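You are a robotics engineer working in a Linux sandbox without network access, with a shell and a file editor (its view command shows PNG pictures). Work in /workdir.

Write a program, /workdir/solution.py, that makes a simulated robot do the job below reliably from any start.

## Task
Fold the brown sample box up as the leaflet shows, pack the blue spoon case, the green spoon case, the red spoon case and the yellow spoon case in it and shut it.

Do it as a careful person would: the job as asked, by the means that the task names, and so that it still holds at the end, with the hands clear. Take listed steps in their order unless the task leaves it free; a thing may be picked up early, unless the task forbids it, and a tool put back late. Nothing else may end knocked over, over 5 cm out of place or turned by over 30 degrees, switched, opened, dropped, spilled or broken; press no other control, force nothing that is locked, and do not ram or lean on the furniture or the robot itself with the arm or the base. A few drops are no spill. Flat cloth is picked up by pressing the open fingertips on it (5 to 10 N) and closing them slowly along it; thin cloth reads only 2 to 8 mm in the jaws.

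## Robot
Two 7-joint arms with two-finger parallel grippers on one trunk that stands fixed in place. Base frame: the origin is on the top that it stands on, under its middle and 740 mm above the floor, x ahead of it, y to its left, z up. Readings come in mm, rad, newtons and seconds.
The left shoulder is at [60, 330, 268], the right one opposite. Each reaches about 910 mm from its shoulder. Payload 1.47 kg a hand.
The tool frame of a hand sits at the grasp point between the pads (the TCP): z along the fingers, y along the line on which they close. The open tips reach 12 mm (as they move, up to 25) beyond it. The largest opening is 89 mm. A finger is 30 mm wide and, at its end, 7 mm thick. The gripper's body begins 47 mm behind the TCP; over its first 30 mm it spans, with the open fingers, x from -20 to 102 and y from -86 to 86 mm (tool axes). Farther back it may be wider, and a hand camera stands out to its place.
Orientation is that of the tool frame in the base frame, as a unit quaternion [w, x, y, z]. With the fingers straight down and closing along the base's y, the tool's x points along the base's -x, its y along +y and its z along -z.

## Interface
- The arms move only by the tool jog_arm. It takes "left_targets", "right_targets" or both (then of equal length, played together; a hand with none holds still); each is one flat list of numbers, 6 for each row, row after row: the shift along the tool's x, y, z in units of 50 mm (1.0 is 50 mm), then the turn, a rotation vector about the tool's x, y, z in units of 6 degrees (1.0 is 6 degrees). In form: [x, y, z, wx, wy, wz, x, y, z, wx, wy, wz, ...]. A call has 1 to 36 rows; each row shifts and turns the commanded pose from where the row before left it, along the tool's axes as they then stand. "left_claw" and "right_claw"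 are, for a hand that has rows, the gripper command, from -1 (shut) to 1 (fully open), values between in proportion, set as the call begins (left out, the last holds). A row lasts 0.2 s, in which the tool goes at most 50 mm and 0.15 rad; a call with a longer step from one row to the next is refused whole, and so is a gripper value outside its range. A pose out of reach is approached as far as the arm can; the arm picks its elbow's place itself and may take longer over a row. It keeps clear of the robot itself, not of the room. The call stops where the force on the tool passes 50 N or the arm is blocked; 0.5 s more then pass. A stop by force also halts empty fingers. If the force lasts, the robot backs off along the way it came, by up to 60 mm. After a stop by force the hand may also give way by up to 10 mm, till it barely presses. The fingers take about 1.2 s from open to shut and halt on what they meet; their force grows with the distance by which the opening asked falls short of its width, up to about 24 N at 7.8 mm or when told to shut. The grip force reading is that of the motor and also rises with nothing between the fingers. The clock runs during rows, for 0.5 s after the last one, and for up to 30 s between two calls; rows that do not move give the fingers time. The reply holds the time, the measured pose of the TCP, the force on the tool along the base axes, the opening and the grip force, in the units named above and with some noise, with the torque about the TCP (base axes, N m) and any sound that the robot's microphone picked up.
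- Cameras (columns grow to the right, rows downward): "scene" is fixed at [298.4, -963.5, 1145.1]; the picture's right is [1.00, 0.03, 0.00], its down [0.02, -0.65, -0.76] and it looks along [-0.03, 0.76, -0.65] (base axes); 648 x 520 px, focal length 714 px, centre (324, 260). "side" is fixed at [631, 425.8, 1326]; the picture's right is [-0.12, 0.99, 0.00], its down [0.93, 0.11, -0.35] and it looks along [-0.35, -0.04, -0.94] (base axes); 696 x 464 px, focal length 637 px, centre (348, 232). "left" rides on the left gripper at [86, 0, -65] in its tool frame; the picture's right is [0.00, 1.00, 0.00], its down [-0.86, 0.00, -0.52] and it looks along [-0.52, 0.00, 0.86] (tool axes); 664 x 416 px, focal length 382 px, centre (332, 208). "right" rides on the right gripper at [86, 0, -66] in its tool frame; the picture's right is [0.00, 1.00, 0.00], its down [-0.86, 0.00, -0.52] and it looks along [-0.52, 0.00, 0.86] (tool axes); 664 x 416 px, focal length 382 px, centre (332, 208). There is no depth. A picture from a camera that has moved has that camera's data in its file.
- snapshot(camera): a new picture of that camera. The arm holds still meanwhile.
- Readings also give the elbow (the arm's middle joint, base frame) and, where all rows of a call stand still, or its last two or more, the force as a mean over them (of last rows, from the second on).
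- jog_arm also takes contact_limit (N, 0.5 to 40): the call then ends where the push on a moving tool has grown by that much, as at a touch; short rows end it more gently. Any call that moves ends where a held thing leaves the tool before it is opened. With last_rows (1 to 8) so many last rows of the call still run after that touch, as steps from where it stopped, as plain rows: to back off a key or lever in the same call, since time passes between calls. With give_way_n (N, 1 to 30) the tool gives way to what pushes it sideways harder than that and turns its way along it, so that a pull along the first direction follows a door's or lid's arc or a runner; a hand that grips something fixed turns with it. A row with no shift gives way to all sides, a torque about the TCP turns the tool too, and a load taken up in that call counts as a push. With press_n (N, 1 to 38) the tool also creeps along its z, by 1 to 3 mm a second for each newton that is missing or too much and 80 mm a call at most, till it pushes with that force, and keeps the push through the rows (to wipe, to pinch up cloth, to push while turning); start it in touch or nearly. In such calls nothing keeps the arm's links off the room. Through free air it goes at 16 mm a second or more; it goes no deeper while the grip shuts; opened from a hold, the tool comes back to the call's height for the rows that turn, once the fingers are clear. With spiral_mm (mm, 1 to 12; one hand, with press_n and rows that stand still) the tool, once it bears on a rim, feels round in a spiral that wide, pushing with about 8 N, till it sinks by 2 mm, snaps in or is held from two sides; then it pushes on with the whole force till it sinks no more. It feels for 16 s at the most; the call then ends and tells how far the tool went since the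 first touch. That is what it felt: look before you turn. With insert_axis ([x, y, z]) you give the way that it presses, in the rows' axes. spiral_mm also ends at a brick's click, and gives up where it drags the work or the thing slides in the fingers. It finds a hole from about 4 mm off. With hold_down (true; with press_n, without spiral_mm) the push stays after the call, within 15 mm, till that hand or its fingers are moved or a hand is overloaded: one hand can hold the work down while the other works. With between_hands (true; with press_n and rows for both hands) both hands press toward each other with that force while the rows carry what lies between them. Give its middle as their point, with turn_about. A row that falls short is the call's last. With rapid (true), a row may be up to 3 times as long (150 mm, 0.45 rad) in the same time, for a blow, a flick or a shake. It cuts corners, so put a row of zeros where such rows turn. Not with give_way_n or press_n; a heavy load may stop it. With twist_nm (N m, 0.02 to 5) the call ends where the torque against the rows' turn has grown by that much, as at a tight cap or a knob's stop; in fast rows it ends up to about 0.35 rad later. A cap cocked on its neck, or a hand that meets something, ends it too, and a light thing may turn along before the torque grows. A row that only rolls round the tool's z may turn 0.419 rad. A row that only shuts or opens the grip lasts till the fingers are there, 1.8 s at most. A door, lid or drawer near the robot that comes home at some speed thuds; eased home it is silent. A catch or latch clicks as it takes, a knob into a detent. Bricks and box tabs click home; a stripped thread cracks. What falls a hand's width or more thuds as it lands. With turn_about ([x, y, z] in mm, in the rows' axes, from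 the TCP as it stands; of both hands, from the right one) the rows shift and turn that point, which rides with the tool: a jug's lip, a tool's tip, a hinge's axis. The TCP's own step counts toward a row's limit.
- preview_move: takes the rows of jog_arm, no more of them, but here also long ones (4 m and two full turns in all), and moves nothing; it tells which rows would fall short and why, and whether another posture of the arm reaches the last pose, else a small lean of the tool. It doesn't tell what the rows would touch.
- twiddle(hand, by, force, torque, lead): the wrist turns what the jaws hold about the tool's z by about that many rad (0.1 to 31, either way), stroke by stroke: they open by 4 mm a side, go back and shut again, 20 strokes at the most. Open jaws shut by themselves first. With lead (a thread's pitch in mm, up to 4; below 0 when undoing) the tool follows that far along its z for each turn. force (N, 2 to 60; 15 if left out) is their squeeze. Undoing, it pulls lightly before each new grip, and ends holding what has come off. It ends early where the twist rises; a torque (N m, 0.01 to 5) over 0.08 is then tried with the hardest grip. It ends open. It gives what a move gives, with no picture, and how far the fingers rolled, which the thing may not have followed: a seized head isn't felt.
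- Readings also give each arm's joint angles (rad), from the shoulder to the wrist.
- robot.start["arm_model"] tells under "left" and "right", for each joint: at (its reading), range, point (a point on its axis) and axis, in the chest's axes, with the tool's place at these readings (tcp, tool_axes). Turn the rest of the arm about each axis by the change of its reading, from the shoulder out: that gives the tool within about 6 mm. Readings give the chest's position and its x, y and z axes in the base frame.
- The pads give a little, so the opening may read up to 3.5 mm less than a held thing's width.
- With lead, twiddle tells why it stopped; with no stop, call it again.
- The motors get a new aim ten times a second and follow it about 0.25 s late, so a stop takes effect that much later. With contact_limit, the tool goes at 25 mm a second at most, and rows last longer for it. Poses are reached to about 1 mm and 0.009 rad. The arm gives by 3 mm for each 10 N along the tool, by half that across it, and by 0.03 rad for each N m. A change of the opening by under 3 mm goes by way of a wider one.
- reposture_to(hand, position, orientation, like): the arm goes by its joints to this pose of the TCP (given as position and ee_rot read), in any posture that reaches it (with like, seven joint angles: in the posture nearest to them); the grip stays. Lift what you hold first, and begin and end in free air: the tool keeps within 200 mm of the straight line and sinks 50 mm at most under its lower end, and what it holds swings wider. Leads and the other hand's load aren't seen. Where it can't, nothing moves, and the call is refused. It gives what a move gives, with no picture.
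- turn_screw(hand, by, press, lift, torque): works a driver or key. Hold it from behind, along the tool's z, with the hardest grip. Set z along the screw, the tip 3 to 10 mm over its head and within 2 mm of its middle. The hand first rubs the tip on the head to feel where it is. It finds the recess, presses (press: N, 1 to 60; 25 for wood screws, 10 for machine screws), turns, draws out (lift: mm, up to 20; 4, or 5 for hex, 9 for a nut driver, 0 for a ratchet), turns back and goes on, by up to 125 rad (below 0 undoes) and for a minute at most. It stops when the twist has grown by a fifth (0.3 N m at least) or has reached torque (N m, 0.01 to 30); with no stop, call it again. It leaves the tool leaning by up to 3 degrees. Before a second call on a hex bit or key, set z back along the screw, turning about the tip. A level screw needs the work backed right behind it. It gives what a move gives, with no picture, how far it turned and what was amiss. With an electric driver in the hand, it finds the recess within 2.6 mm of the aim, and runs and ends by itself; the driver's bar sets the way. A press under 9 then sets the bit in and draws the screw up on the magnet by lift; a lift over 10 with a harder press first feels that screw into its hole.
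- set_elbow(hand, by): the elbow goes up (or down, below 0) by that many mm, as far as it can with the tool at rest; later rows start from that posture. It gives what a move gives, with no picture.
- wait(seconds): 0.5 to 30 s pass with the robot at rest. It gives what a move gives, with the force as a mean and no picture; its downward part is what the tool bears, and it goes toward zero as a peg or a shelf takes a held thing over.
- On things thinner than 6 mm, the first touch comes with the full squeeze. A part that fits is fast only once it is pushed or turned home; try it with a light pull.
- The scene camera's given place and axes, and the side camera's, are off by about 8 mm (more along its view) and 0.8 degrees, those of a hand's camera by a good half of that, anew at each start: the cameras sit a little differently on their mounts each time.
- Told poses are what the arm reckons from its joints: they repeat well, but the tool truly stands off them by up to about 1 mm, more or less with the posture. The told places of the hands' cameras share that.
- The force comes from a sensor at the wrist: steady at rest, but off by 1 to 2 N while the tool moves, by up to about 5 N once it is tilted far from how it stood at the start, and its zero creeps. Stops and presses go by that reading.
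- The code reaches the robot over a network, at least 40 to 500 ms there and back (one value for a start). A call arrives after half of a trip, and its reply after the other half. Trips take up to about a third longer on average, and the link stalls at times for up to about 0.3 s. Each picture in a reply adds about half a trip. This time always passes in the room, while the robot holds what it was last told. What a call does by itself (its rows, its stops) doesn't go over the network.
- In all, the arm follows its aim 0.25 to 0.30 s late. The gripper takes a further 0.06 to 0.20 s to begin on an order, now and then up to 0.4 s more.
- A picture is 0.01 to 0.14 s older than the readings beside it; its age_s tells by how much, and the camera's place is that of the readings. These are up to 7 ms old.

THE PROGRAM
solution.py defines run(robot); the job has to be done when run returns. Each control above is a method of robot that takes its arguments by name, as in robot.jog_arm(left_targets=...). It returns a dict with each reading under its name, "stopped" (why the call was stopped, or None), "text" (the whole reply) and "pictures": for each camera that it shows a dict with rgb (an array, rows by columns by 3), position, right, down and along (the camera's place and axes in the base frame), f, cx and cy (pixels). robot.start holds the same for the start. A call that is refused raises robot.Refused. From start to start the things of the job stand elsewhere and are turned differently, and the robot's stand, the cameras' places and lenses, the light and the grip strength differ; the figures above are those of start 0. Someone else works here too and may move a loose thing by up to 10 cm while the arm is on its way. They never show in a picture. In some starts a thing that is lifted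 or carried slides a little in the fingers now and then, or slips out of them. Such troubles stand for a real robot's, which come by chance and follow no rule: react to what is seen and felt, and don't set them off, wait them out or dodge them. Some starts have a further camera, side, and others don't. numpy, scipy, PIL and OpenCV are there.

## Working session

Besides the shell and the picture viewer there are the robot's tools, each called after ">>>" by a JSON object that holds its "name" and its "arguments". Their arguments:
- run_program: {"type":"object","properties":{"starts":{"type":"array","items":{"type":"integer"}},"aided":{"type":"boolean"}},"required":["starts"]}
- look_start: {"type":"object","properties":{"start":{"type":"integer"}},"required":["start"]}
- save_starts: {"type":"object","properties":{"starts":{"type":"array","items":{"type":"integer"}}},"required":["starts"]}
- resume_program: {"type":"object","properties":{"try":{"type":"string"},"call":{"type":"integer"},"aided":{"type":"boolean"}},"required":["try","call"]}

Start 0 reads:
time_s: 0.0
left_position: [68.2, 730.6, 343.1]
left_ee_rot: [0.0, -0.001, 1.0, 0.001]
left_ft_force: [0.0, 0.0, 0.0]
left_torque: [0.0, 0.0, 0.0]
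left_finger_gap: 88.8
left_grip_force: 0.1
left_joint angles: [-1.504, -0.265, -0.038, 1.986, -0.01, 1.419, 1.602]
left_elbow: [55.9, 304.0, 565.0]
right_position: [385.8, 65.7, 286.3]
right_ee_rot: [0.0, 0.0, 1.0, 0.001]
right_ft_force: [0.0, 0.0, 0.0]
right_torque: [0.0, 0.0, 0.0]
right_finger_gap: 88.8
right_grip_force: 0.1
right_joint angles: [0.77, 0.117, 0.12, 1.735, -0.014, 1.292, -2.25]
right_elbow: [117.1, -266.0, 553.1]
chest position: [0.1, 0.0, 268.0]
chest axes: [[1.0, 0.0, 0.0], [0.0, 1.0, 0.0], [0.0, 0.0, 1.0]]
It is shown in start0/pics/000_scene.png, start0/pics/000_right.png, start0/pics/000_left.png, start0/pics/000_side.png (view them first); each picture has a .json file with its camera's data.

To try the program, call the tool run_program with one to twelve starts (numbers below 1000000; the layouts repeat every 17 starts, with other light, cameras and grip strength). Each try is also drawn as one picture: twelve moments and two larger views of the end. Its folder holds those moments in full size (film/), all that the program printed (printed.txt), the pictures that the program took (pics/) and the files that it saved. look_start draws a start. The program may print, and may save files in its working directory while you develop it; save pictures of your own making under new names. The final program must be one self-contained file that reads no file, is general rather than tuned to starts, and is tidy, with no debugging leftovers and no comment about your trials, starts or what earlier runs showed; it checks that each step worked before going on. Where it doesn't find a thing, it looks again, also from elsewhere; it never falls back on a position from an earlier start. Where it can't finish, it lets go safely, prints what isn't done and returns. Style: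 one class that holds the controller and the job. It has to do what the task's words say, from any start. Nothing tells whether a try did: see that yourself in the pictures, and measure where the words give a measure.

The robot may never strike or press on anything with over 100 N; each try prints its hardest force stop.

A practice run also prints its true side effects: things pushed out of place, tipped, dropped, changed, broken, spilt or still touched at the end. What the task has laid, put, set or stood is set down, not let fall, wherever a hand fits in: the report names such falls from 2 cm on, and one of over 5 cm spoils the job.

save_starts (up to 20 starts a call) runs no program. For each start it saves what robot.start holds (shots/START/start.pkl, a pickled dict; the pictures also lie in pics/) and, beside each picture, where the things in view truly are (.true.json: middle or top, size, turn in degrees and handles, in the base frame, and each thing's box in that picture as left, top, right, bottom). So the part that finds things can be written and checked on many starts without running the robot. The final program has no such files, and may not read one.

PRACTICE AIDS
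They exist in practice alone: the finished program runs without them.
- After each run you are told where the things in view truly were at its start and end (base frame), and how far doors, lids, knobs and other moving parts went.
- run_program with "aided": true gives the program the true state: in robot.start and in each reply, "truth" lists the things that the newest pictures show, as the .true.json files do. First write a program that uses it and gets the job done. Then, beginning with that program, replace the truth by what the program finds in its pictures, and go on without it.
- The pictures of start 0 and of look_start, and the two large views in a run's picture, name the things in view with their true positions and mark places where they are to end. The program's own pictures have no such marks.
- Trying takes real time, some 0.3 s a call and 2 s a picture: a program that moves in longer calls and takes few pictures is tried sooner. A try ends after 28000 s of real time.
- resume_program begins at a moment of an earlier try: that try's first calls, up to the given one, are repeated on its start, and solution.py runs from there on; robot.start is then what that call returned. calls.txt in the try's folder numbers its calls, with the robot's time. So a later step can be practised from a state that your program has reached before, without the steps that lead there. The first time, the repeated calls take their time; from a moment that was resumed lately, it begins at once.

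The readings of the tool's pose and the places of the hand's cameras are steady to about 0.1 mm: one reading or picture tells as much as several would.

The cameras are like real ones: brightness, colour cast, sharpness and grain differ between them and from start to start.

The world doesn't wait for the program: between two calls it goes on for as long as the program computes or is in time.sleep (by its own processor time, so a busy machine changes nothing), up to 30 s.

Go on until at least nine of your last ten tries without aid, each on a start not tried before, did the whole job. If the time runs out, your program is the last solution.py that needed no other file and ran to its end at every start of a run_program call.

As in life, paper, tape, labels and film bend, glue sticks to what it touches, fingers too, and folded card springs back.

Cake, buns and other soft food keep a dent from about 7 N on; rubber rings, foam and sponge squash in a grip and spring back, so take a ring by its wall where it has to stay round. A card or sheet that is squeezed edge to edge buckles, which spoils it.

```bash
cd /workdir; ls -laR . | head -100; nproc; free -g; python3 -c "import cv2, scipy, numpy; print(cv2.__version__, scipy.__version__, numpy.__version__)"
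```

```text
.:
total 16
drwxr-xr-x  4 agent agent 4096 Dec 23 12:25 .
drwxr-xr-x 22 root  root  4096 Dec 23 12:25 ..
drwxr-xr-x  2 agent agent 4096 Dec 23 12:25 pics
drwxr-xr-x  3 agent agent 4096 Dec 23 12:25 start0

./pics:
total 8
drwxr-xr-x 2 agent agent 4096 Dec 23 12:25 .
drwxr-xr-x 4 agent agent 4096 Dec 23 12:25 ..

./start0:
total 12
drwxr-xr-x 3 agent agent 4096 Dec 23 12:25 .
drwxr-xr-x 4 agent agent 4096 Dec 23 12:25 ..
drwxr-xr-x 2 agent agent 4096 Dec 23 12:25 pics

./start0/pics:
total 1676
drwxr-xr-x 2 agent agent   4096 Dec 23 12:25 .
drwxr-xr-x 3 agent agent   4096 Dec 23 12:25 ..
-rw-r--r-- 1 agent agent    191 Jan  1  1970 000_left.json
-rw-r--r-- 1 agent agent 360128 Jan  1  1970 000_left.png
-rw-r--r-- 1 agent agent    191 Jan  1  1970 000_right.json
-rw-r--r-- 1 agent agent 379803 Jan  1  1970 000_right.png
-rw-r--r-- 1 agent agent    195 Jan  1  1970 000_scene.json
-rw-r--r-- 1 agent agent 505049 Jan  1  1970 000_scene.png
-rw-r--r-- 1 agent agent    195 Jan  1  1970 000_side.json
-rw-r--r-- 1 agent agent 439159 Jan  1  1970 000_side.png
2
               total        used        free      shared  buff/cache   available
Mem:               3           0           3           0           0           3
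Swap:              0           0           0
4.12.0 1.16.1 2.3.5
```

View /workdir/start0/pics/000_scene.png

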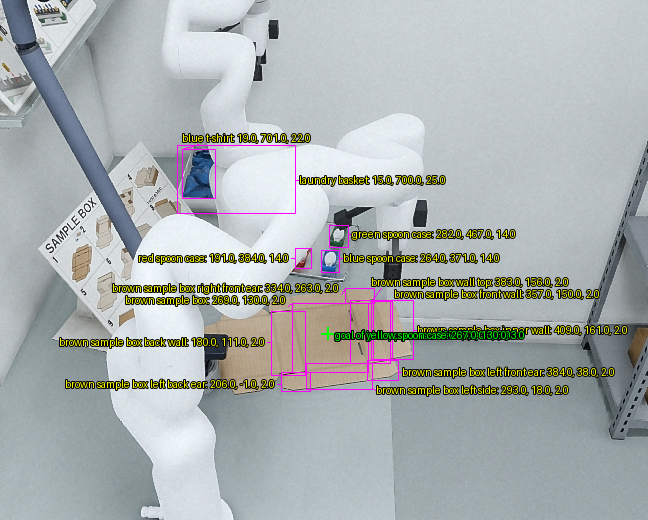

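View /workdir/start0/pics/000_right.png

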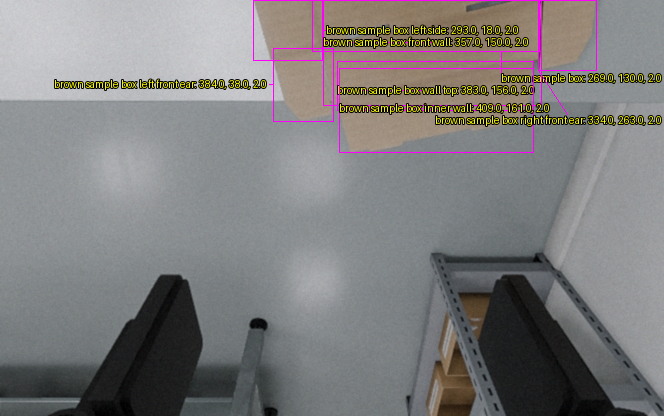

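View /workdir/start0/pics/000_left.png

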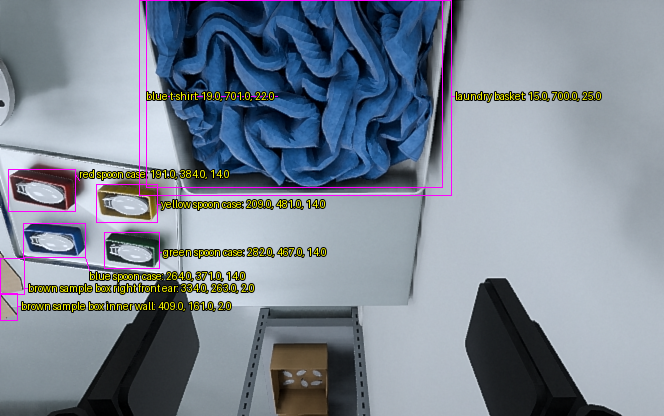

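View /workdir/start0/pics/000_side.png

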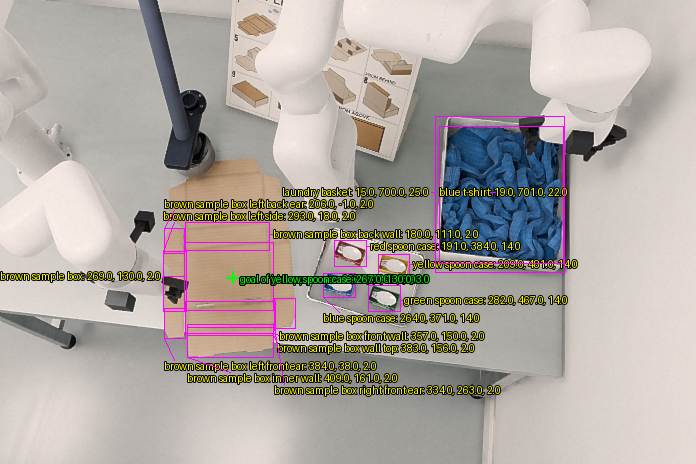

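>>> {"name": "save_starts", "arguments": {"starts": [0,1,2,3,4,5,6,7,8,9,10,11,12,13,14,15,16]}}

```text
shots/0: start.pkl, pics/000_scene.true.json, pics/000_right.true.json, pics/000_left.true.json, pics/000_side.true.json
shots/1: start.pkl, pics/000_scene.true.json, pics/000_right.true.json, pics/000_left.true.json, pics/000_side.true.json
shots/2: start.pkl, pics/000_scene.true.json, pics/000_right.true.json, pics/000_left.true.json, pics/000_side.true.json
shots/3: start.pkl, pics/000_scene.true.json, pics/000_right.true.json, pics/000_left.true.json, pics/000_side.true.json
shots/4: start.pkl, pics/000_scene.true.json, pics/000_right.true.json, pics/000_left.true.json, pics/000_side.true.json
shots/5: start.pkl, pics/000_scene.true.json, pics/000_right.true.json, pics/000_left.true.json, pics/000_side.true.json
shots/6: start.pkl, pics/000_scene.true.json, pics/000_right.true.json, pics/000_left.true.json, pics/000_side.true.json
shots/7: start.pkl, pics/000_scene.true.json, pics/000_right.true.json, pics/000_left.true.json, pics/000_side.true.json
shots/8: start.pkl, pics/000_scene.true.json, pics/000_right.true.json, pics/000_left.true.json, pics/000_side.true.json
shots/9: start.pkl, pics/000_scene.true.json, pics/000_right.true.json, pics/000_left.true.json, pics/000_side.true.json
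shots/10: start.pkl, pics/000_scene.true.json, pics/000_right.true.json, pics/000_left.true.json, pics/000_side.true.json
shots/11: start.pkl, pics/000_scene.true.json, pics/000_right.true.json, pics/000_left.true.json, pics/000_side.true.json
shots/12: start.pkl, pics/000_scene.true.json, pics/000_right.true.json, pics/000_left.true.json, pics/000_side.true.json
shots/13: start.pkl, pics/000_scene.true.json, pics/000_right.true.json, pics/000_left.true.json, pics/000_side.true.json
shots/14: start.pkl, pics/000_scene.true.json, pics/000_right.true.json, pics/000_left.true.json, pics/000_side.true.json
shots/15: start.pkl, pics/000_scene.true.json, pics/000_right.true.json, pics/000_left.true.json, pics/000_side.true.json
shots/16: start.pkl, pics/000_scene.true.json, pics/000_right.true.json, pics/000_left.true.json, pics/000_side.true.json
```

```bash
cd /workdir; cat start0/pics/*.json; ls -R shots | head -40
```

```text
{"position": [-16.9, 731.0, 408.3], "right": [0.002, 1.0, 0.0027], "down": [0.8556, -0.0031, 0.5177], "along": [0.5177, 0.0013, -0.8556], "f": 381.6, "cx": 332.0, "cy": 208.0, "age_s": 0.039}{"position": [300.2, 65.2, 353.5], "right": [0.0031, 1.0, 0.0025], "down": [0.8555, -0.0039, 0.5178], "along": [0.5178, 0.0005, -0.8555], "f": 381.6, "cx": 332.0, "cy": 208.0, "age_s": 0.043}{"position": [298.4, -963.5, 1145.1], "right": [0.9994, 0.0344, 0.0], "down": [0.0223, -0.6472, -0.762], "along": [-0.0262, 0.7615, -0.6476], "f": 714.3, "cx": 324.0, "cy": 260.0, "age_s": 0.051}{"position": [631.0, 425.8, 1326.0], "right": [-0.119, 0.9929, 0.0], "down": [0.9285, 0.1113, -0.3542], "along": [-0.3517, -0.0422, -0.9352], "f": 637.4, "cx": 348.0, "cy": 232.0, "age_s": 0.099}shots:
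0
1
10
11
12
13
14
15
16
2
3
4
5
6
7
8
9

shots/0:
pics
start.pkl

shots/0/pics:
000_left.json
000_left.png
000_left.true.json
000_right.json
000_right.png
000_right.true.json
000_scene.json
000_scene.png
000_scene.true.json
000_side.json
000_side.png
000_side.true.json

shots/1:
pics
start.pkl
```

```bash
cd /workdir; python3 -c "
import pickle, json
s=pickle.load(open('shots/0/start.pkl','rb'))
for k,v in s.items():
    if k=='pictures':
        for c,p in v.items(): print(c,{a:(b if a!='rgb' else b.shape) for a,b in p.items()})
    else: print(k,repr(v))
"; for c in scene side left right; do echo $c; cat shots/0/pics/000_$c.true.json; echo; done
```

```text
stopped None
text 'time_s: 0.0\nleft_position: [68.2, 730.6, 343.1]\nleft_ee_rot: [0.0, -0.001, 1.0, 0.001]\nleft_ft_force: [0.0, 0.0, 0.0]\nleft_torque: [0.0, 0.0, 0.0]\nleft_finger_gap: 88.8\nleft_grip_force: 0.1\nleft_joint angles: [-1.504, -0.265, -0.038, 1.986, -0.01, 1.419, 1.602]\nleft_elbow: [55.9, 304.0, 565.0]\nright_position: [385.8, 65.7, 286.3]\nright_ee_rot: [0.0, 0.0, 1.0, 0.001]\nright_ft_force: [0.0, 0.0, 0.0]\nright_torque: [0.0, 0.0, 0.0]\nright_finger_gap: 88.8\nright_grip_force: 0.1\nright_joint angles: [0.77, 0.117, 0.12, 1.735, -0.014, 1.292, -2.25]\nright_elbow: [117.1, -266.0, 553.1]\nchest position: [0.1, 0.0, 268.0]\nchest axes: [[1.0, 0.0, 0.0], [0.0, 1.0, 0.0], [0.0, 0.0, 1.0]]'
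time_s 0.0
left_position [68.2, 730.6, 343.1]
left_ee_rot [0.0, -0.001, 1.0, 0.001]
left_ft_force [0.0, 0.0, 0.0]
left_torque [0.0, 0.0, 0.0]
left_finger_gap 88.8
left_grip_force 0.1
left_joint angles [-1.504, -0.265, -0.038, 1.986, -0.01, 1.419, 1.602]
left_elbow [55.9, 304.0, 565.0]
right_position [385.8, 65.7, 286.3]
right_ee_rot [0.0, 0.0, 1.0, 0.001]
right_ft_force [0.0, 0.0, 0.0]
right_torque [0.0, 0.0, 0.0]
right_finger_gap 88.8
right_grip_force 0.1
right_joint angles [0.77, 0.117, 0.12, 1.735, -0.014, 1.292, -2.25]
right_elbow [117.1, -266.0, 553.1]
chest position [0.1, 0.0, 268.0]
chest axes [[1.0, 0.0, 0.0], [0.0, 1.0, 0.0], [0.0, 0.0, 1.0]]
scene {'position': array([ 298.4, -963.5, 1145.1]), 'right': array([0.9994, 0.0344, 0.    ]), 'down': array([ 0.0223, -0.6472, -0.762 ]), 'along': array([-0.0262,  0.7615, -0.6476]), 'f': 714.3, 'cx': 324.0, 'cy': 260.0, 'age_s': 0.051, 'rgb': (520, 648, 3)}
right {'position': array([300.2,  65.2, 353.5]), 'right': array([0.0031, 1.    , 0.0025]), 'down': array([ 0.8555, -0.0039,  0.5178]), 'along': array([ 5.178e-01,  5.000e-04, -8.555e-01]), 'f': 381.6, 'cx': 332.0, 'cy': 208.0, 'age_s': 0.043, 'rgb': (416, 664, 3)}
left {'position': array([-16.9, 731. , 408.3]), 'right': array([0.002 , 1.    , 0.0027]), 'down': array([ 0.8556, -0.0031,  0.5177]), 'along': array([ 0.5177,  0.0013, -0.8556]), 'f': 381.6, 'cx': 332.0, 'cy': 208.0, 'age_s': 0.039, 'rgb': (416, 664, 3)}
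side {'position': array([ 631. ,  425.8, 1326. ]), 'right': array([-0.119 ,  0.9929,  0.    ]), 'down': array([ 0.9285,  0.1113, -0.3542]), 'along': array([-0.3517, -0.0422, -0.9352]), 'f': 637.4, 'cx': 348.0, 'cy': 232.0, 'age_s': 0.099, 'rgb': (464, 696, 3)}
arm_model {'left': {'at': [-1.50465, -0.26459, -0.0391, 1.98601, -0.0103, 1.41895, 1.60169], 'range': [[-3.05433, 3.05433], [-2.02458, 2.05949], [-3.05433, 3.05433], [-0.05236, 3.15905], [-3.05433, 3.05433], [-1.65806, 3.10669], [-3.05433, 3.05433]], 'point': [[60.0, 330.0, 0.0], [60.0, 330.0, 0.0], [54.9, 253.5, 282.8], [56.2, 304.2, 296.6], [65.9, 654.3, 321.8], [65.9, 654.3, 321.8], [68.2, 730.4, 224.8]], 'axis': [[0.0, 0.0, -1.0], [-0.9978, 0.066, 0.0], [0.0173, 0.261, -0.9652], [-0.9995, 0.0283, -0.0102], [-0.0295, -0.9882, 0.1501], [-0.9996, 0.0298, -0.0001], [-0.0001, -0.0012, 1.0]], 'slides': [False, False, False, False, False, False, False], 'tcp': [68.2, 730.6, 75.0], 'tool_axes': [[-1.0, -0.0011, -0.0001], [-0.0011, 1.0, 0.0012], [0.0001, 0.0012, -1.0]]}, 'right': {'at': [0.76899, 0.11606, 0.1199, 1.73486, -0.01396, 1.29067, -2.2499], 'range': [[-3.05433, 3.05433], [-2.02458, 2.05949], [-3.05433, 3.05433], [-0.05236, 3.15905], [-3.05433, 3.05433], [-1.65806, 3.10669], [-3.05433, 3.05433]], 'point': [[60.0, -330.0, 0.0], [60.0, -330.0, 0.0], [84.4, -306.4, 291.1], [117.2, -265.9, 285.0], [338.2, 6.3, 265.1], [338.2, 6.3, 265.1], [386.0, 65.5, 168.2]], 'axis': [[0.0, 0.0, 1.0], [-0.6954, 0.7187, 0.0], [0.0832, 0.0805, 0.9933], [-0.7758, 0.6309, 0.0139], [0.6035, 0.7482, -0.2756], [-0.7783, 0.6279, 0.0004], [0.0003, 0.001, -1.0]], 'slides': [False, False, False, False, False, False, False], 'tcp': [386.0, 65.7, 18.4], 'tool_axes': [[-1.0, -0.0001, -0.0003], [-0.0001, 1.0, 0.001], [0.0003, 0.001, -1.0]]}}
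scene
{"time_s": 0.0, "things": [{"name": "brown sample box", "centre": [269.0, 130.0, 2.0], "size": [183.0, 133.0, 3.0], "yaw": 102.0, "tilt": 0, "foot_top_z": [0.0, 3.0], "box": [292, 303, 368, 372]}, {"name": "blue spoon case", "centre": [264.0, 371.0, 14.0], "size": [62.0, 36.0, 19.0], "yaw": 82.0, "tilt": 0, "foot_top_z": [4.0, 23.0], "box": [321, 250, 339, 272]}, {"name": "brown sample box inside", "top": [267.0, 130.0, 3.0], "size": [156.0, 96.0], "yaw": 102.0}, {"name": "green spoon case", "centre": [282.0, 467.0, 14.0], "size": [62.0, 36.0, 19.0], "yaw": 77.0, "tilt": 0, "foot_top_z": [4.0, 23.0], "box": [329, 225, 348, 247]}, {"name": "red spoon case", "centre": [191.0, 384.0, 14.0], "size": [62.0, 36.0, 19.0], "yaw": 75.0, "tilt": 0, "foot_top_z": [4.0, 23.0], "box": [295, 248, 311, 268]}, {"name": "yellow spoon case", "centre": [209.0, 481.0, 14.0], "size": [62.0, 36.0, 19.0], "yaw": 81.0, "tilt": 0, "foot_top_z": [4.0, 23.0]}, {"name": "brown sample box left front ear", "centre": [384.0, 38.0, 2.0], "handles": [[404.0, 52.0, 2.0]], "moves": "turns", "axis": [0.22, -0.98, 0.0], "pivot": [355.0, 31.0, 2.0], "now": -0.0, "shut_open": [90.0, 0.0], "box": [367, 360, 398, 380]}, {"name": "brown sample box front wall", "centre": [357.0, 150.0, 2.0], "moves": "turns", "axis": [0.22, -0.98, 0.0], "pivot": [334.0, 145.0, 2.0], "now": -0.0, "shut_open": [90.0, 0.0], "box": [350, 300, 390, 363]}, {"name": "brown sample box wall top", "centre": [383.0, 156.0, 2.0], "moves": "turns", "axis": [0.22, -0.98, 0.0], "pivot": [380.0, 155.0, 2.0], "now": -0.0, "shut_open": [90.0, 0.0], "box": [371, 301, 392, 359]}, {"name": "brown sample box inner wall", "centre": [409.0, 161.0, 2.0], "handles": [[424.0, 165.0, 2.0]], "moves": "turns", "axis": [0.22, -0.98, 0.0], "pivot": [386.0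, 156.0, 2.0], "now": -0.0, "shut_open": [90.0, 0.0], "box": [373, 300, 413, 359]}, {"name": "brown sample box left side", "centre": [293.0, 18.0, 2.0], "moves": "turns", "axis": [-0.98, -0.22, 0.0], "pivot": [288.0, 41.0, 2.0], "now": 0.0, "shut_open": [90.0, 0.0], "box": [306, 363, 372, 389]}, {"name": "blue t-shirt", "centre": [19.0, 701.0, 22.0], "corners": [[149.0, 571.0, 11.0], [152.0, 829.0, 14.0], [-145.0, 828.0, 6.0], [-115.0, 575.0, 5.0]], "top_z": 73.0, "own_corners": [[-140.0, 810.0, 40.0], [129.0, 801.0, 34.0], [176.0, 678.0, 20.0], [-119.0, 655.0, 36.0]], "lies_open": 0.23, "neck": [54.0, 576.0, 44.0], "box": [182, 149, 215, 198]}, {"name": "laundry basket", "centre": [15.0, 700.0, 25.0], "size": [265.0, 330.0, 50.0], "yaw": 90.0, "tilt": 0, "foot_top_z": [0.0, 50.0], "box": [177, 145, 295, 213]}, {"name": "brown sample box left back ear", "centre": [206.0, -1.0, 2.0], "handles": [[184.0, 4.0, 2.0]], "moves": "turns", "axis": [-0.22, 0.98, 0.0], "pivot": [232.0, 4.0, 2.0], "now": 0.0, "shut_open": [90.0, 0.0], "box": [281, 372, 310, 391]}, {"name": "brown sample box right front ear", "centre": [334.0, 263.0, 2.0], "handles": [[357.0, 263.0, 2.0]], "moves": "turns", "axis": [0.22, -0.98, 0.0], "pivot": [305.0, 257.0, 2.0], "now": -0.0, "shut_open": [90.0, 0.0], "box": [345, 288, 374, 303]}, {"name": "brown sample box back wall", "centre": [180.0, 111.0, 2.0], "moves": "turns", "axis": [-0.22, 0.98, 0.0], "pivot": [204.0, 116.0, 2.0], "now": -0.0, "shut_open": [90.0, 0.0], "box": [271, 311, 305, 375]}]}
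side
{"time_s": 0.0, "things": [{"name": "brown sample box", "centre": [269.0, 130.0, 2.0], "size": [183.0, 133.0, 3.0], "yaw": 102.0, "tilt": 0, "foot_top_z": [0.0, 3.0], "box": [184, 242, 273, 310]}, {"name": "blue spoon case", "centre": [264.0, 371.0, 14.0], "size": [62.0, 36.0, 19.0], "yaw": 82.0, "tilt": 0, "foot_top_z": [4.0, 23.0], "box": [323, 273, 355, 297]}, {"name": "brown sample box inside", "top": [267.0, 130.0, 3.0], "size": [156.0, 96.0], "yaw": 102.0}, {"name": "green spoon case", "centre": [282.0, 467.0, 14.0], "size": [62.0, 36.0, 19.0], "yaw": 77.0, "tilt": 0, "foot_top_z": [4.0, 23.0], "box": [368, 285, 400, 311]}, {"name": "red spoon case", "centre": [191.0, 384.0, 14.0], "size": [62.0, 36.0, 19.0], "yaw": 75.0, "tilt": 0, "foot_top_z": [4.0, 23.0], "box": [334, 240, 366, 266]}, {"name": "yellow spoon case", "centre": [209.0, 481.0, 14.0], "size": [62.0, 36.0, 19.0], "yaw": 81.0, "tilt": 0, "foot_top_z": [4.0, 23.0], "box": [378, 254, 409, 278]}, {"name": "brown sample box left front ear", "centre": [384.0, 38.0, 2.0], "handles": [[404.0, 52.0, 2.0]], "moves": "turns", "axis": [0.22, -0.98, 0.0], "pivot": [355.0, 31.0, 2.0], "now": -0.0, "shut_open": [90.0, 0.0], "box": [164, 308, 185, 338]}, {"name": "brown sample box front wall", "centre": [357.0, 150.0, 2.0], "moves": "turns", "axis": [0.22, -0.98, 0.0], "pivot": [334.0, 145.0, 2.0], "now": -0.0, "shut_open": [90.0, 0.0], "box": [185, 301, 275, 333]}, {"name": "brown sample box wall top", "centre": [383.0, 156.0, 2.0], "moves": "turns", "axis": [0.22, -0.98, 0.0], "pivot": [380.0, 155.0, 2.0], "now": -0.0, "shut_open": [90.0, 0.0], "box": [187, 324, 273, 335]}, {"name": "brown sample box inner wall", "centre": [409.0, 161.0, 2.0], "handles": [[424.0, 165.0, 2.0]], "moves": "turns", "axis": [0.22,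 -0.98, 0.0], "pivot": [386.0, 156.0, 2.0], "now": -0.0, "shut_open": [90.0, 0.0], "box": [187, 327, 273, 357]}, {"name": "brown sample box left side", "centre": [293.0, 18.0, 2.0], "moves": "turns", "axis": [-0.98, -0.22, 0.0], "pivot": [288.0, 41.0, 2.0], "now": 0.0, "shut_open": [90.0, 0.0], "box": [163, 251, 186, 311]}, {"name": "blue t-shirt", "centre": [19.0, 701.0, 22.0], "corners": [[149.0, 571.0, 11.0], [152.0, 829.0, 14.0], [-145.0, 828.0, 6.0], [-115.0, 575.0, 5.0]], "top_z": 73.0, "own_corners": [[-140.0, 810.0, 40.0], [129.0, 801.0, 34.0], [176.0, 678.0, 20.0], [-119.0, 655.0, 36.0]], "lies_open": 0.23, "neck": [54.0, 576.0, 44.0], "box": [439, 126, 563, 263]}, {"name": "laundry basket", "centre": [15.0, 700.0, 25.0], "size": [265.0, 330.0, 50.0], "yaw": 90.0, "tilt": 0, "foot_top_z": [0.0, 50.0], "box": [435, 116, 564, 272]}, {"name": "brown sample box left back ear", "centre": [206.0, -1.0, 2.0], "handles": [[184.0, 4.0, 2.0]], "moves": "turns", "axis": [-0.22, 0.98, 0.0], "pivot": [232.0, 4.0, 2.0], "now": 0.0, "shut_open": [90.0, 0.0], "box": [164, 228, 184, 253]}, {"name": "brown sample box right front ear", "centre": [334.0, 263.0, 2.0], "handles": [[357.0, 263.0, 2.0]], "moves": "turns", "axis": [0.22, -0.98, 0.0], "pivot": [305.0, 257.0, 2.0], "now": -0.0, "shut_open": [90.0, 0.0], "box": [274, 298, 295, 328]}, {"name": "brown sample box back wall", "centre": [180.0, 111.0, 2.0], "moves": "turns", "axis": [-0.22, 0.98, 0.0], "pivot": [204.0, 116.0, 2.0], "now": -0.0, "shut_open": [90.0, 0.0], "box": [185, 222, 269, 250]}]}
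left
{"time_s": 0.0, "things": [{"name": "brown sample box", "centre": [269.0, 130.0, 2.0], "size": [183.0, 133.0, 3.0], "yaw": 102.0, "tilt": 0, "foot_top_z": [0.0, 3.0]}, {"name": "blue spoon case", "centre": [264.0, 371.0, 14.0], "size": [62.0, 36.0, 19.0], "yaw": 82.0, "tilt": 0, "foot_top_z": [4.0, 23.0], "box": [23, 223, 85, 257]}, {"name": "brown sample box inside", "top": [267.0, 130.0, 3.0], "size": [156.0, 96.0], "yaw": 102.0}, {"name": "green spoon case", "centre": [282.0, 467.0, 14.0], "size": [62.0, 36.0, 19.0], "yaw": 77.0, "tilt": 0, "foot_top_z": [4.0, 23.0], "box": [104, 232, 159, 268]}, {"name": "red spoon case", "centre": [191.0, 384.0, 14.0], "size": [62.0, 36.0, 19.0], "yaw": 75.0, "tilt": 0, "foot_top_z": [4.0, 23.0], "box": [8, 169, 75, 211]}, {"name": "yellow spoon case", "centre": [209.0, 481.0, 14.0], "size": [62.0, 36.0, 19.0], "yaw": 81.0, "tilt": 0, "foot_top_z": [4.0, 23.0], "box": [96, 184, 157, 222]}, {"name": "brown sample box left front ear", "centre": [384.0, 38.0, 2.0], "handles": [[404.0, 52.0, 2.0]], "moves": "turns", "axis": [0.22, -0.98, 0.0], "pivot": [355.0, 31.0, 2.0], "now": -0.0, "shut_open": [90.0, 0.0]}, {"name": "brown sample box front wall", "centre": [357.0, 150.0, 2.0], "moves": "turns", "axis": [0.22, -0.98, 0.0], "pivot": [334.0, 145.0, 2.0], "now": -0.0, "shut_open": [90.0, 0.0]}, {"name": "brown sample box wall top", "centre": [383.0, 156.0, 2.0], "moves": "turns", "axis": [0.22, -0.98, 0.0], "pivot": [380.0, 155.0, 2.0], "now": -0.0, "shut_open": [90.0, 0.0]}, {"name": "brown sample box inner wall", "centre": [409.0, 161.0, 2.0], "handles": [[424.0, 165.0, 2.0]], "moves": "turns", "axis": [0.22, -0.98, 0.0], "pivot": [386.0, 156.0, 2.0], "now": -0.0, "shut_open": [90.0, 0.0], "box": [0, 293, 17, 320]}, {"name": "brown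 sample box left side", "centre": [293.0, 18.0, 2.0], "moves": "turns", "axis": [-0.98, -0.22, 0.0], "pivot": [288.0, 41.0, 2.0], "now": 0.0, "shut_open": [90.0, 0.0]}, {"name": "blue t-shirt", "centre": [19.0, 701.0, 22.0], "corners": [[149.0, 571.0, 11.0], [152.0, 829.0, 14.0], [-145.0, 828.0, 6.0], [-115.0, 575.0, 5.0]], "top_z": 73.0, "own_corners": [[-140.0, 810.0, 40.0], [129.0, 801.0, 34.0], [176.0, 678.0, 20.0], [-119.0, 655.0, 36.0]], "lies_open": 0.23, "neck": [54.0, 576.0, 44.0], "box": [146, 0, 442, 187]}, {"name": "laundry basket", "centre": [15.0, 700.0, 25.0], "size": [265.0, 330.0, 50.0], "yaw": 90.0, "tilt": 0, "foot_top_z": [0.0, 50.0], "box": [139, 0, 451, 195]}, {"name": "brown sample box left back ear", "centre": [206.0, -1.0, 2.0], "handles": [[184.0, 4.0, 2.0]], "moves": "turns", "axis": [-0.22, 0.98, 0.0], "pivot": [232.0, 4.0, 2.0], "now": 0.0, "shut_open": [90.0, 0.0]}, {"name": "brown sample box right front ear", "centre": [334.0, 263.0, 2.0], "handles": [[357.0, 263.0, 2.0]], "moves": "turns", "axis": [0.22, -0.98, 0.0], "pivot": [305.0, 257.0, 2.0], "now": -0.0, "shut_open": [90.0, 0.0], "box": [0, 258, 24, 294]}, {"name": "brown sample box back wall", "centre": [180.0, 111.0, 2.0], "moves": "turns", "axis": [-0.22, 0.98, 0.0], "pivot": [204.0, 116.0, 2.0], "now": -0.0, "shut_open": [90.0, 0.0]}]}
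right
{"time_s": 0.0, "things": [{"name": "brown sample box", "centre": [269.0, 130.0, 2.0], "size": [183.0, 133.0, 3.0], "yaw": 102.0, "tilt": 0, "foot_top_z": [0.0, 3.0], "box": [312, 0, 539, 51]}, {"name": "blue spoon case", "centre": [264.0, 371.0, 14.0], "size": [62.0, 36.0, 19.0], "yaw": 82.0, "tilt": 0, "foot_top_z": [4.0, 23.0]}, {"name": "brown sample box inside", "top": [267.0, 130.0, 3.0], "size": [156.0, 96.0], "yaw": 102.0}, {"name": "green spoon case", "centre": [282.0, 467.0, 14.0], "size": [62.0, 36.0, 19.0], "yaw": 77.0, "tilt": 0, "foot_top_z": [4.0, 23.0]}, {"name": "red spoon case", "centre": [191.0, 384.0, 14.0], "size": [62.0, 36.0, 19.0], "yaw": 75.0, "tilt": 0, "foot_top_z": [4.0, 23.0]}, {"name": "yellow spoon case", "centre": [209.0, 481.0, 14.0], "size": [62.0, 36.0, 19.0], "yaw": 81.0, "tilt": 0, "foot_top_z": [4.0, 23.0]}, {"name": "brown sample box left front ear", "centre": [384.0, 38.0, 2.0], "handles": [[404.0, 52.0, 2.0]], "moves": "turns", "axis": [0.22, -0.98, 0.0], "pivot": [355.0, 31.0, 2.0], "now": -0.0, "shut_open": [90.0, 0.0], "box": [273, 48, 333, 121]}, {"name": "brown sample box front wall", "centre": [357.0, 150.0, 2.0], "moves": "turns", "axis": [0.22, -0.98, 0.0], "pivot": [334.0, 145.0, 2.0], "now": -0.0, "shut_open": [90.0, 0.0], "box": [323, 0, 541, 105]}, {"name": "brown sample box wall top", "centre": [383.0, 156.0, 2.0], "moves": "turns", "axis": [0.22, -0.98, 0.0], "pivot": [380.0, 155.0, 2.0], "now": -0.0, "shut_open": [90.0, 0.0], "box": [337, 61, 533, 110]}, {"name": "brown sample box inner wall", "centre": [409.0, 161.0, 2.0], "handles": [[424.0, 165.0, 2.0]], "moves": "turns", "axis": [0.22, -0.98, 0.0], "pivot": [386.0, 156.0, 2.0], "now": -0.0, "shut_open": [90.0, 0.0], "box": [339, 68, 533, 152]}, {"name": "brown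 sample box left side", "centre": [293.0, 18.0, 2.0], "moves": "turns", "axis": [-0.98, -0.22, 0.0], "pivot": [288.0, 41.0, 2.0], "now": 0.0, "shut_open": [90.0, 0.0], "box": [253, 0, 322, 60]}, {"name": "blue t-shirt", "centre": [19.0, 701.0, 22.0], "corners": [[149.0, 571.0, 11.0], [152.0, 829.0, 14.0], [-145.0, 828.0, 6.0], [-115.0, 575.0, 5.0]], "top_z": 73.0, "own_corners": [[-140.0, 810.0, 40.0], [129.0, 801.0, 34.0], [176.0, 678.0, 20.0], [-119.0, 655.0, 36.0]], "lies_open": 0.23, "neck": [54.0, 576.0, 44.0]}, {"name": "laundry basket", "centre": [15.0, 700.0, 25.0], "size": [265.0, 330.0, 50.0], "yaw": 90.0, "tilt": 0, "foot_top_z": [0.0, 50.0]}, {"name": "brown sample box left back ear", "centre": [206.0, -1.0, 2.0], "handles": [[184.0, 4.0, 2.0]], "moves": "turns", "axis": [-0.22, 0.98, 0.0], "pivot": [232.0, 4.0, 2.0], "now": 0.0, "shut_open": [90.0, 0.0]}, {"name": "brown sample box right front ear", "centre": [334.0, 263.0, 2.0], "handles": [[357.0, 263.0, 2.0]], "moves": "turns", "axis": [0.22, -0.98, 0.0], "pivot": [305.0, 257.0, 2.0], "now": -0.0, "shut_open": [90.0, 0.0], "box": [538, 0, 596, 70]}, {"name": "brown sample box back wall", "centre": [180.0, 111.0, 2.0], "moves": "turns", "axis": [-0.22, 0.98, 0.0], "pivot": [204.0, 116.0, 2.0], "now": -0.0, "shut_open": [90.0, 0.0]}]}
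```

View /workdir/shots/0/pics/000_side.png

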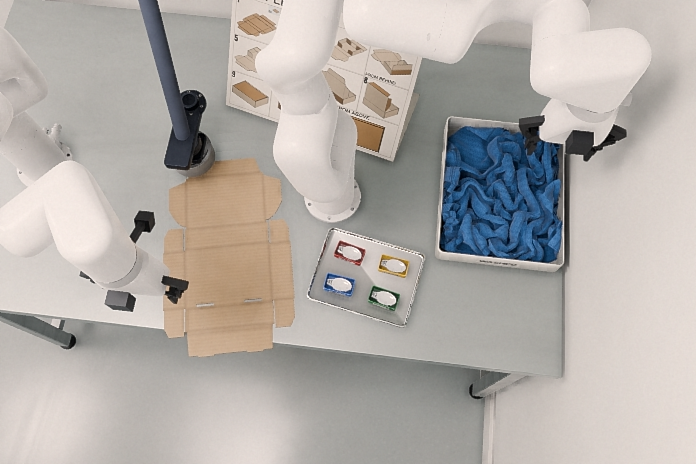

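View /workdir/shots/0/pics/000_scene.png

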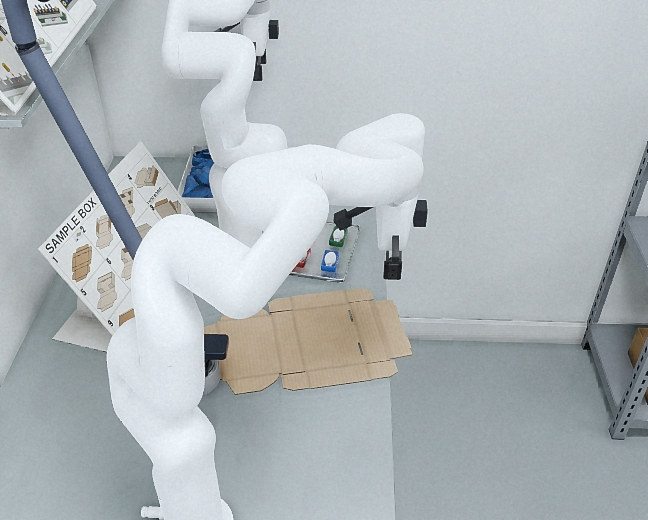

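```bash
cd /workdir; cat > montage.py <<'EOF'
import sys
from PIL import Image, ImageDraw
def montage(files, out, cols=3, w=520):
    ims=[Image.open(f).convert('RGB') for f in files]
    ims=[i.resize((w,int(i.height*w/i.width)),Image.LANCZOS) for i in ims]
    h=max(i.height for i in ims)
    rows=(len(ims)+cols-1)//cols
    M=Image.new('RGB',(cols*w,rows*h))
    for k,i in enumerate(ims):
        ImageDraw.Draw(i).text((3,3),files[k][-34:],fill=(255,0,0))
        M.paste(i,((k%cols)*w,(k//cols)*h))
    M.save(out)
if __name__=='__main__':
    montage(sys.argv[4:],sys.argv[1],int(sys.argv[2]),int(sys.argv[3]))
EOF
mkdir -p v; python3 montage.py v/m1.png 3 520 shots/{1,2,3,4,5,6,7,8,9}/pics/000_side.png
python3 - <<'EOF'
import json,glob,pickle
for s in range(17):
    T={}
    for f in glob.glob(f'shots/{s}/pics/*.true.json'):
        for t in json.load(open(f))['things']: T[t['name']]=t
    st=pickle.load(open(f'shots/{s}/start.pkl','rb'))
    b=T['brown sample box']
    print(s,b['centre'],b['size'],b['yaw'],[ (n[:3],T[n]['centre'][:2],T[n]['yaw']) for n in T if 'case' in n], T['blue spoon case']['size'], st['left_position'],st['right_position'])
    if s<2: print([ (n,T[n].get('centre')) for n in T])
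EOF
```

```text
0 [269.0, 130.0, 2.0] [183.0, 133.0, 3.0] 102.0 [('blu', [264.0, 371.0], 82.0), ('gre', [282.0, 467.0], 77.0), ('red', [191.0, 384.0], 75.0), ('yel', [209.0, 481.0], 81.0)] [62.0, 36.0, 19.0] [68.2, 730.6, 343.1] [385.8, 65.7, 286.3]
[('brown sample box', [269.0, 130.0, 2.0]), ('blue spoon case', [264.0, 371.0, 14.0]), ('brown sample box inside', None), ('green spoon case', [282.0, 467.0, 14.0]), ('red spoon case', [191.0, 384.0, 14.0]), ('yellow spoon case', [209.0, 481.0, 14.0]), ('brown sample box left front ear', [384.0, 38.0, 2.0]), ('brown sample box front wall', [357.0, 150.0, 2.0]), ('brown sample box wall top', [383.0, 156.0, 2.0]), ('brown sample box inner wall', [409.0, 161.0, 2.0]), ('brown sample box left side', [293.0, 18.0, 2.0]), ('blue t-shirt', [19.0, 701.0, 22.0]), ('laundry basket', [15.0, 700.0, 25.0]), ('brown sample box left back ear', [206.0, -1.0, 2.0]), ('brown sample box right front ear', [334.0, 263.0, 2.0]), ('brown sample box back wall', [180.0, 111.0, 2.0])]
1 [200.0, 258.0, 2.0] [183.0, 133.0, 3.0] 99.0 [('blu', [324.0, 514.0], 88.0), ('gre', [334.0, 611.0], 83.0), ('red', [251.0, 521.0], 81.0), ('yel', [260.0, 618.0], 87.0)] [62.0, 36.0, 19.0] [69.3, 730.2, 342.5] [463.0, 2.0, 298.3]
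[('brown sample box', [200.0, 258.0, 2.0]), ('blue spoon case', [324.0, 514.0, 14.0]), ('brown sample box inside', None), ('green spoon case', [334.0, 611.0, 14.0]), ('red spoon case', [251.0, 521.0, 14.0]), ('yellow spoon case', [260.0, 618.0, 14.0]), ('blue t-shirt', [19.0, 751.0, 22.0]), ('laundry basket', [15.0, 750.0, 25.0]), ('brown sample box left front ear', [310.0, 160.0, 2.0]), ('brown sample box left side', [219.0, 145.0, 2.0]), ('brown sample box inner wall', [342.0, 282.0, 2.0]), ('brown sample box wall top', [316.0, 277.0, 2.0]), ('brown sample box front wall', [289.0, 273.0, 2.0]), ('steel tray', [292.0, 566.0, 6.0])]
2 [252.0, -396.0, 2.0] [183.0, 133.0, 3.0] -25.0 [('blu', [480.0, -476.0], -114.0), ('gre', [435.0, -563.0], -119.0), ('red', [546.0, -510.0], -121.0), ('yel', [501.0, -597.0], -115.0)] [62.0, 36.0, 19.0] [386.9, -63.6, 298.0] [369.4, -493.2, 342.4]
3 [166.0, -41.0, 2.0] [183.0, 133.0, 3.0] 117.0 [('blu', [252.0, 225.0], 89.0), ('gre', [259.0, 323.0], 84.0), ('red', [178.0, 231.0], 82.0), ('yel', [185.0, 329.0], 88.0)] [62.0, 36.0, 19.0] [397.9, 421.2, 264.8] [457.6, 68.8, 253.0]
4 [153.0, 76.0, 2.0] [183.0, 133.0, 3.0] 109.0 [('blu', [251.0, 322.0], 89.0), ('gre', [257.0, 419.0], 84.0), ('red', [177.0, 326.0], 82.0), ('yel', [183.0, 424.0], 88.0)] [62.0, 36.0, 19.0] [66.2, 623.7, 260.0] [385.2, 72.0, 323.9]
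5 [216.0, -38.0, 2.0] [183.0, 133.0, 3.0] 118.0 [('blu', [265.0, 235.0], 98.0), ('gre', [256.0, 333.0], 93.0), ('red', [191.0, 228.0], 91.0), ('yel', [182.0, 326.0], 97.0)] [62.0, 36.0, 19.0] [398.8, 510.6, 270.2] [459.7, 49.4, 273.3]
6 [214.0, -27.0, 2.0] [183.0, 133.0, 3.0] 83.0 [('blu', [286.0, 330.0], -159.0), ('gre', [193.0, 300.0], -164.0), ('red', [309.0, 260.0], -166.0), ('yel', [216.0, 230.0], -160.0)] [62.0, 36.0, 19.0] [399.0, 503.5, 294.9] [389.7, 38.9, 302.3]
7 [180.0, 9.0, 2.0] [183.0, 133.0, 3.0] 97.0 [('blu', [272.0, 220.0], 90.0), ('gre', [277.0, 318.0], 85.0), ('red', [198.0, 223.0], 83.0), ('yel', [203.0, 321.0], 89.0)] [62.0, 36.0, 19.0] [371.2, 402.9, 313.9] [462.6, 2.1, 301.4]
8 [64.0, -163.0, 2.0] [183.0, 133.0, 3.0] -86.0 [('blu', [104.0, -537.0], 0.0), ('gre', [201.0, -542.0], -5.0), ('red', [108.0, -463.0], -7.0), ('yel', [206.0, -469.0], -1.0)] [62.0, 36.0, 19.0] [455.1, -82.3, 240.8] [68.2, -730.5, 325.6]
9 [32.0, -169.0, 2.0] [183.0, 133.0, 3.0] -89.0 [('blu', [265.0, -446.0], 177.0), ('gre', [167.0, -437.0], 172.0), ('red', [257.0, -520.0], 170.0), ('yel', [160.0, -510.0], 176.0)] [62.0, 36.0, 19.0] [386.0, -66.9, 322.0] [67.9, -730.2, 248.3]
10 [240.0, 2.0, 2.0] [183.0, 133.0, 3.0] 112.0 [('blu', [291.0, 291.0], 94.0), ('gre', [289.0, 389.0], 89.0), ('red', [217.0, 289.0], 87.0), ('yel', [215.0, 387.0], 93.0)] [62.0, 36.0, 19.0] [65.7, 624.1, 253.6] [462.9, 8.3, 341.3]
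11 [247.0, 84.0, 2.0] [183.0, 133.0, 3.0] 94.0 [('blu', [215.0, 316.0], 5.0), ('gre', [313.0, 319.0], 0.0), ('red', [212.0, 389.0], -2.0), ('yel', [310.0, 393.0], 4.0)] [62.0, 36.0, 19.0] [66.9, 623.6, 342.7] [462.7, 15.0, 244.0]
12 [161.0, 144.0, 2.0] [183.0, 133.0, 3.0] -99.0 [('blu', [214.0, -73.0], -96.0), ('gre', [198.0, -170.0], -101.0), ('red', [287.0, -85.0], -103.0), ('yel', [271.0, -181.0], -97.0)] [62.0, 36.0, 19.0] [448.9, 114.0, 254.8] [424.5, -184.1, 312.2]
13 [200.0, 125.0, 2.0] [183.0, 133.0, 3.0] 108.0 [('blu', [218.0, 490.0], -87.0), ('gre', [217.0, 392.0], -92.0), ('red', [292.0, 490.0], -94.0), ('yel', [291.0, 392.0], -88.0)] [62.0, 36.0, 19.0] [65.9, 623.7, 318.0] [462.6, 11.3, 333.1]
14 [269.0, 265.0, 2.0] [183.0, 133.0, 3.0] 113.0 [('blu', [151.0, 518.0], 91.0), ('gre', [154.0, 616.0], 86.0), ('red', [77.0, 520.0], 84.0), ('yel', [80.0, 618.0], 90.0)] [62.0, 36.0, 19.0] [68.4, 730.5, 241.0] [462.7, 11.3, 316.7]
15 [169.0, 147.0, 2.0] [183.0, 133.0, 3.0] -96.0 [('blu', [141.0, -143.0], -16.0), ('gre', [234.0, -175.0], -21.0), ('red', [165.0, -73.0], -23.0), ('yel', [258.0, -105.0], -17.0)] [62.0, 36.0, 19.0] [434.2, 160.1, 233.8] [397.7, -236.8, 272.8]
16 [265.0, 105.0, 2.0] [183.0, 133.0, 3.0] 112.0 [('blu', [252.0, 485.0], -82.0), ('gre', [260.0, 387.0], -87.0), ('red', [326.0, 491.0], -89.0), ('yel', [334.0, 393.0], -83.0)] [62.0, 36.0, 19.0] [287.2, 436.6, 272.5] [385.5, 66.6, 330.5]
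```

View /workdir/v/m1.png

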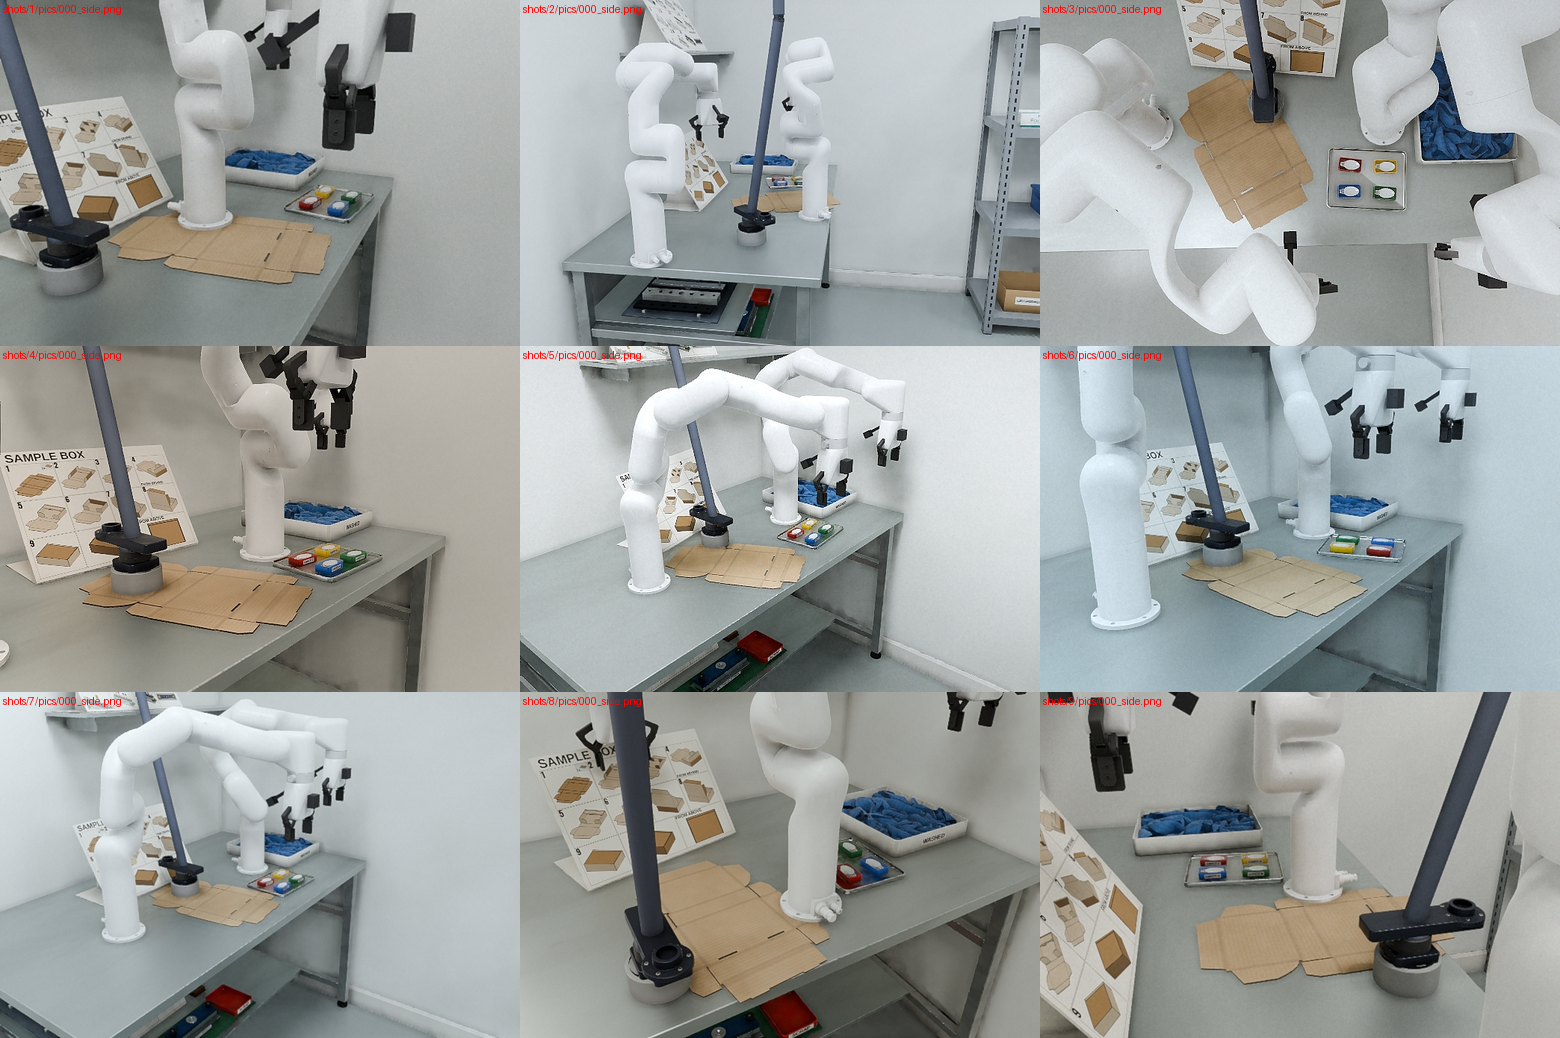

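```bash
cd /workdir; python3 montage.py v/m1.png 3 520 shots/{10,11,12,13,14,15,16}/pics/000_side.png;  python3 montage.py v/m2.png 4 420 shots/{1,2,3,4,5,6,7,8,9,10,11,12,13,14,15,16}/pics/000_scene.png
```

```text
(no output)
```

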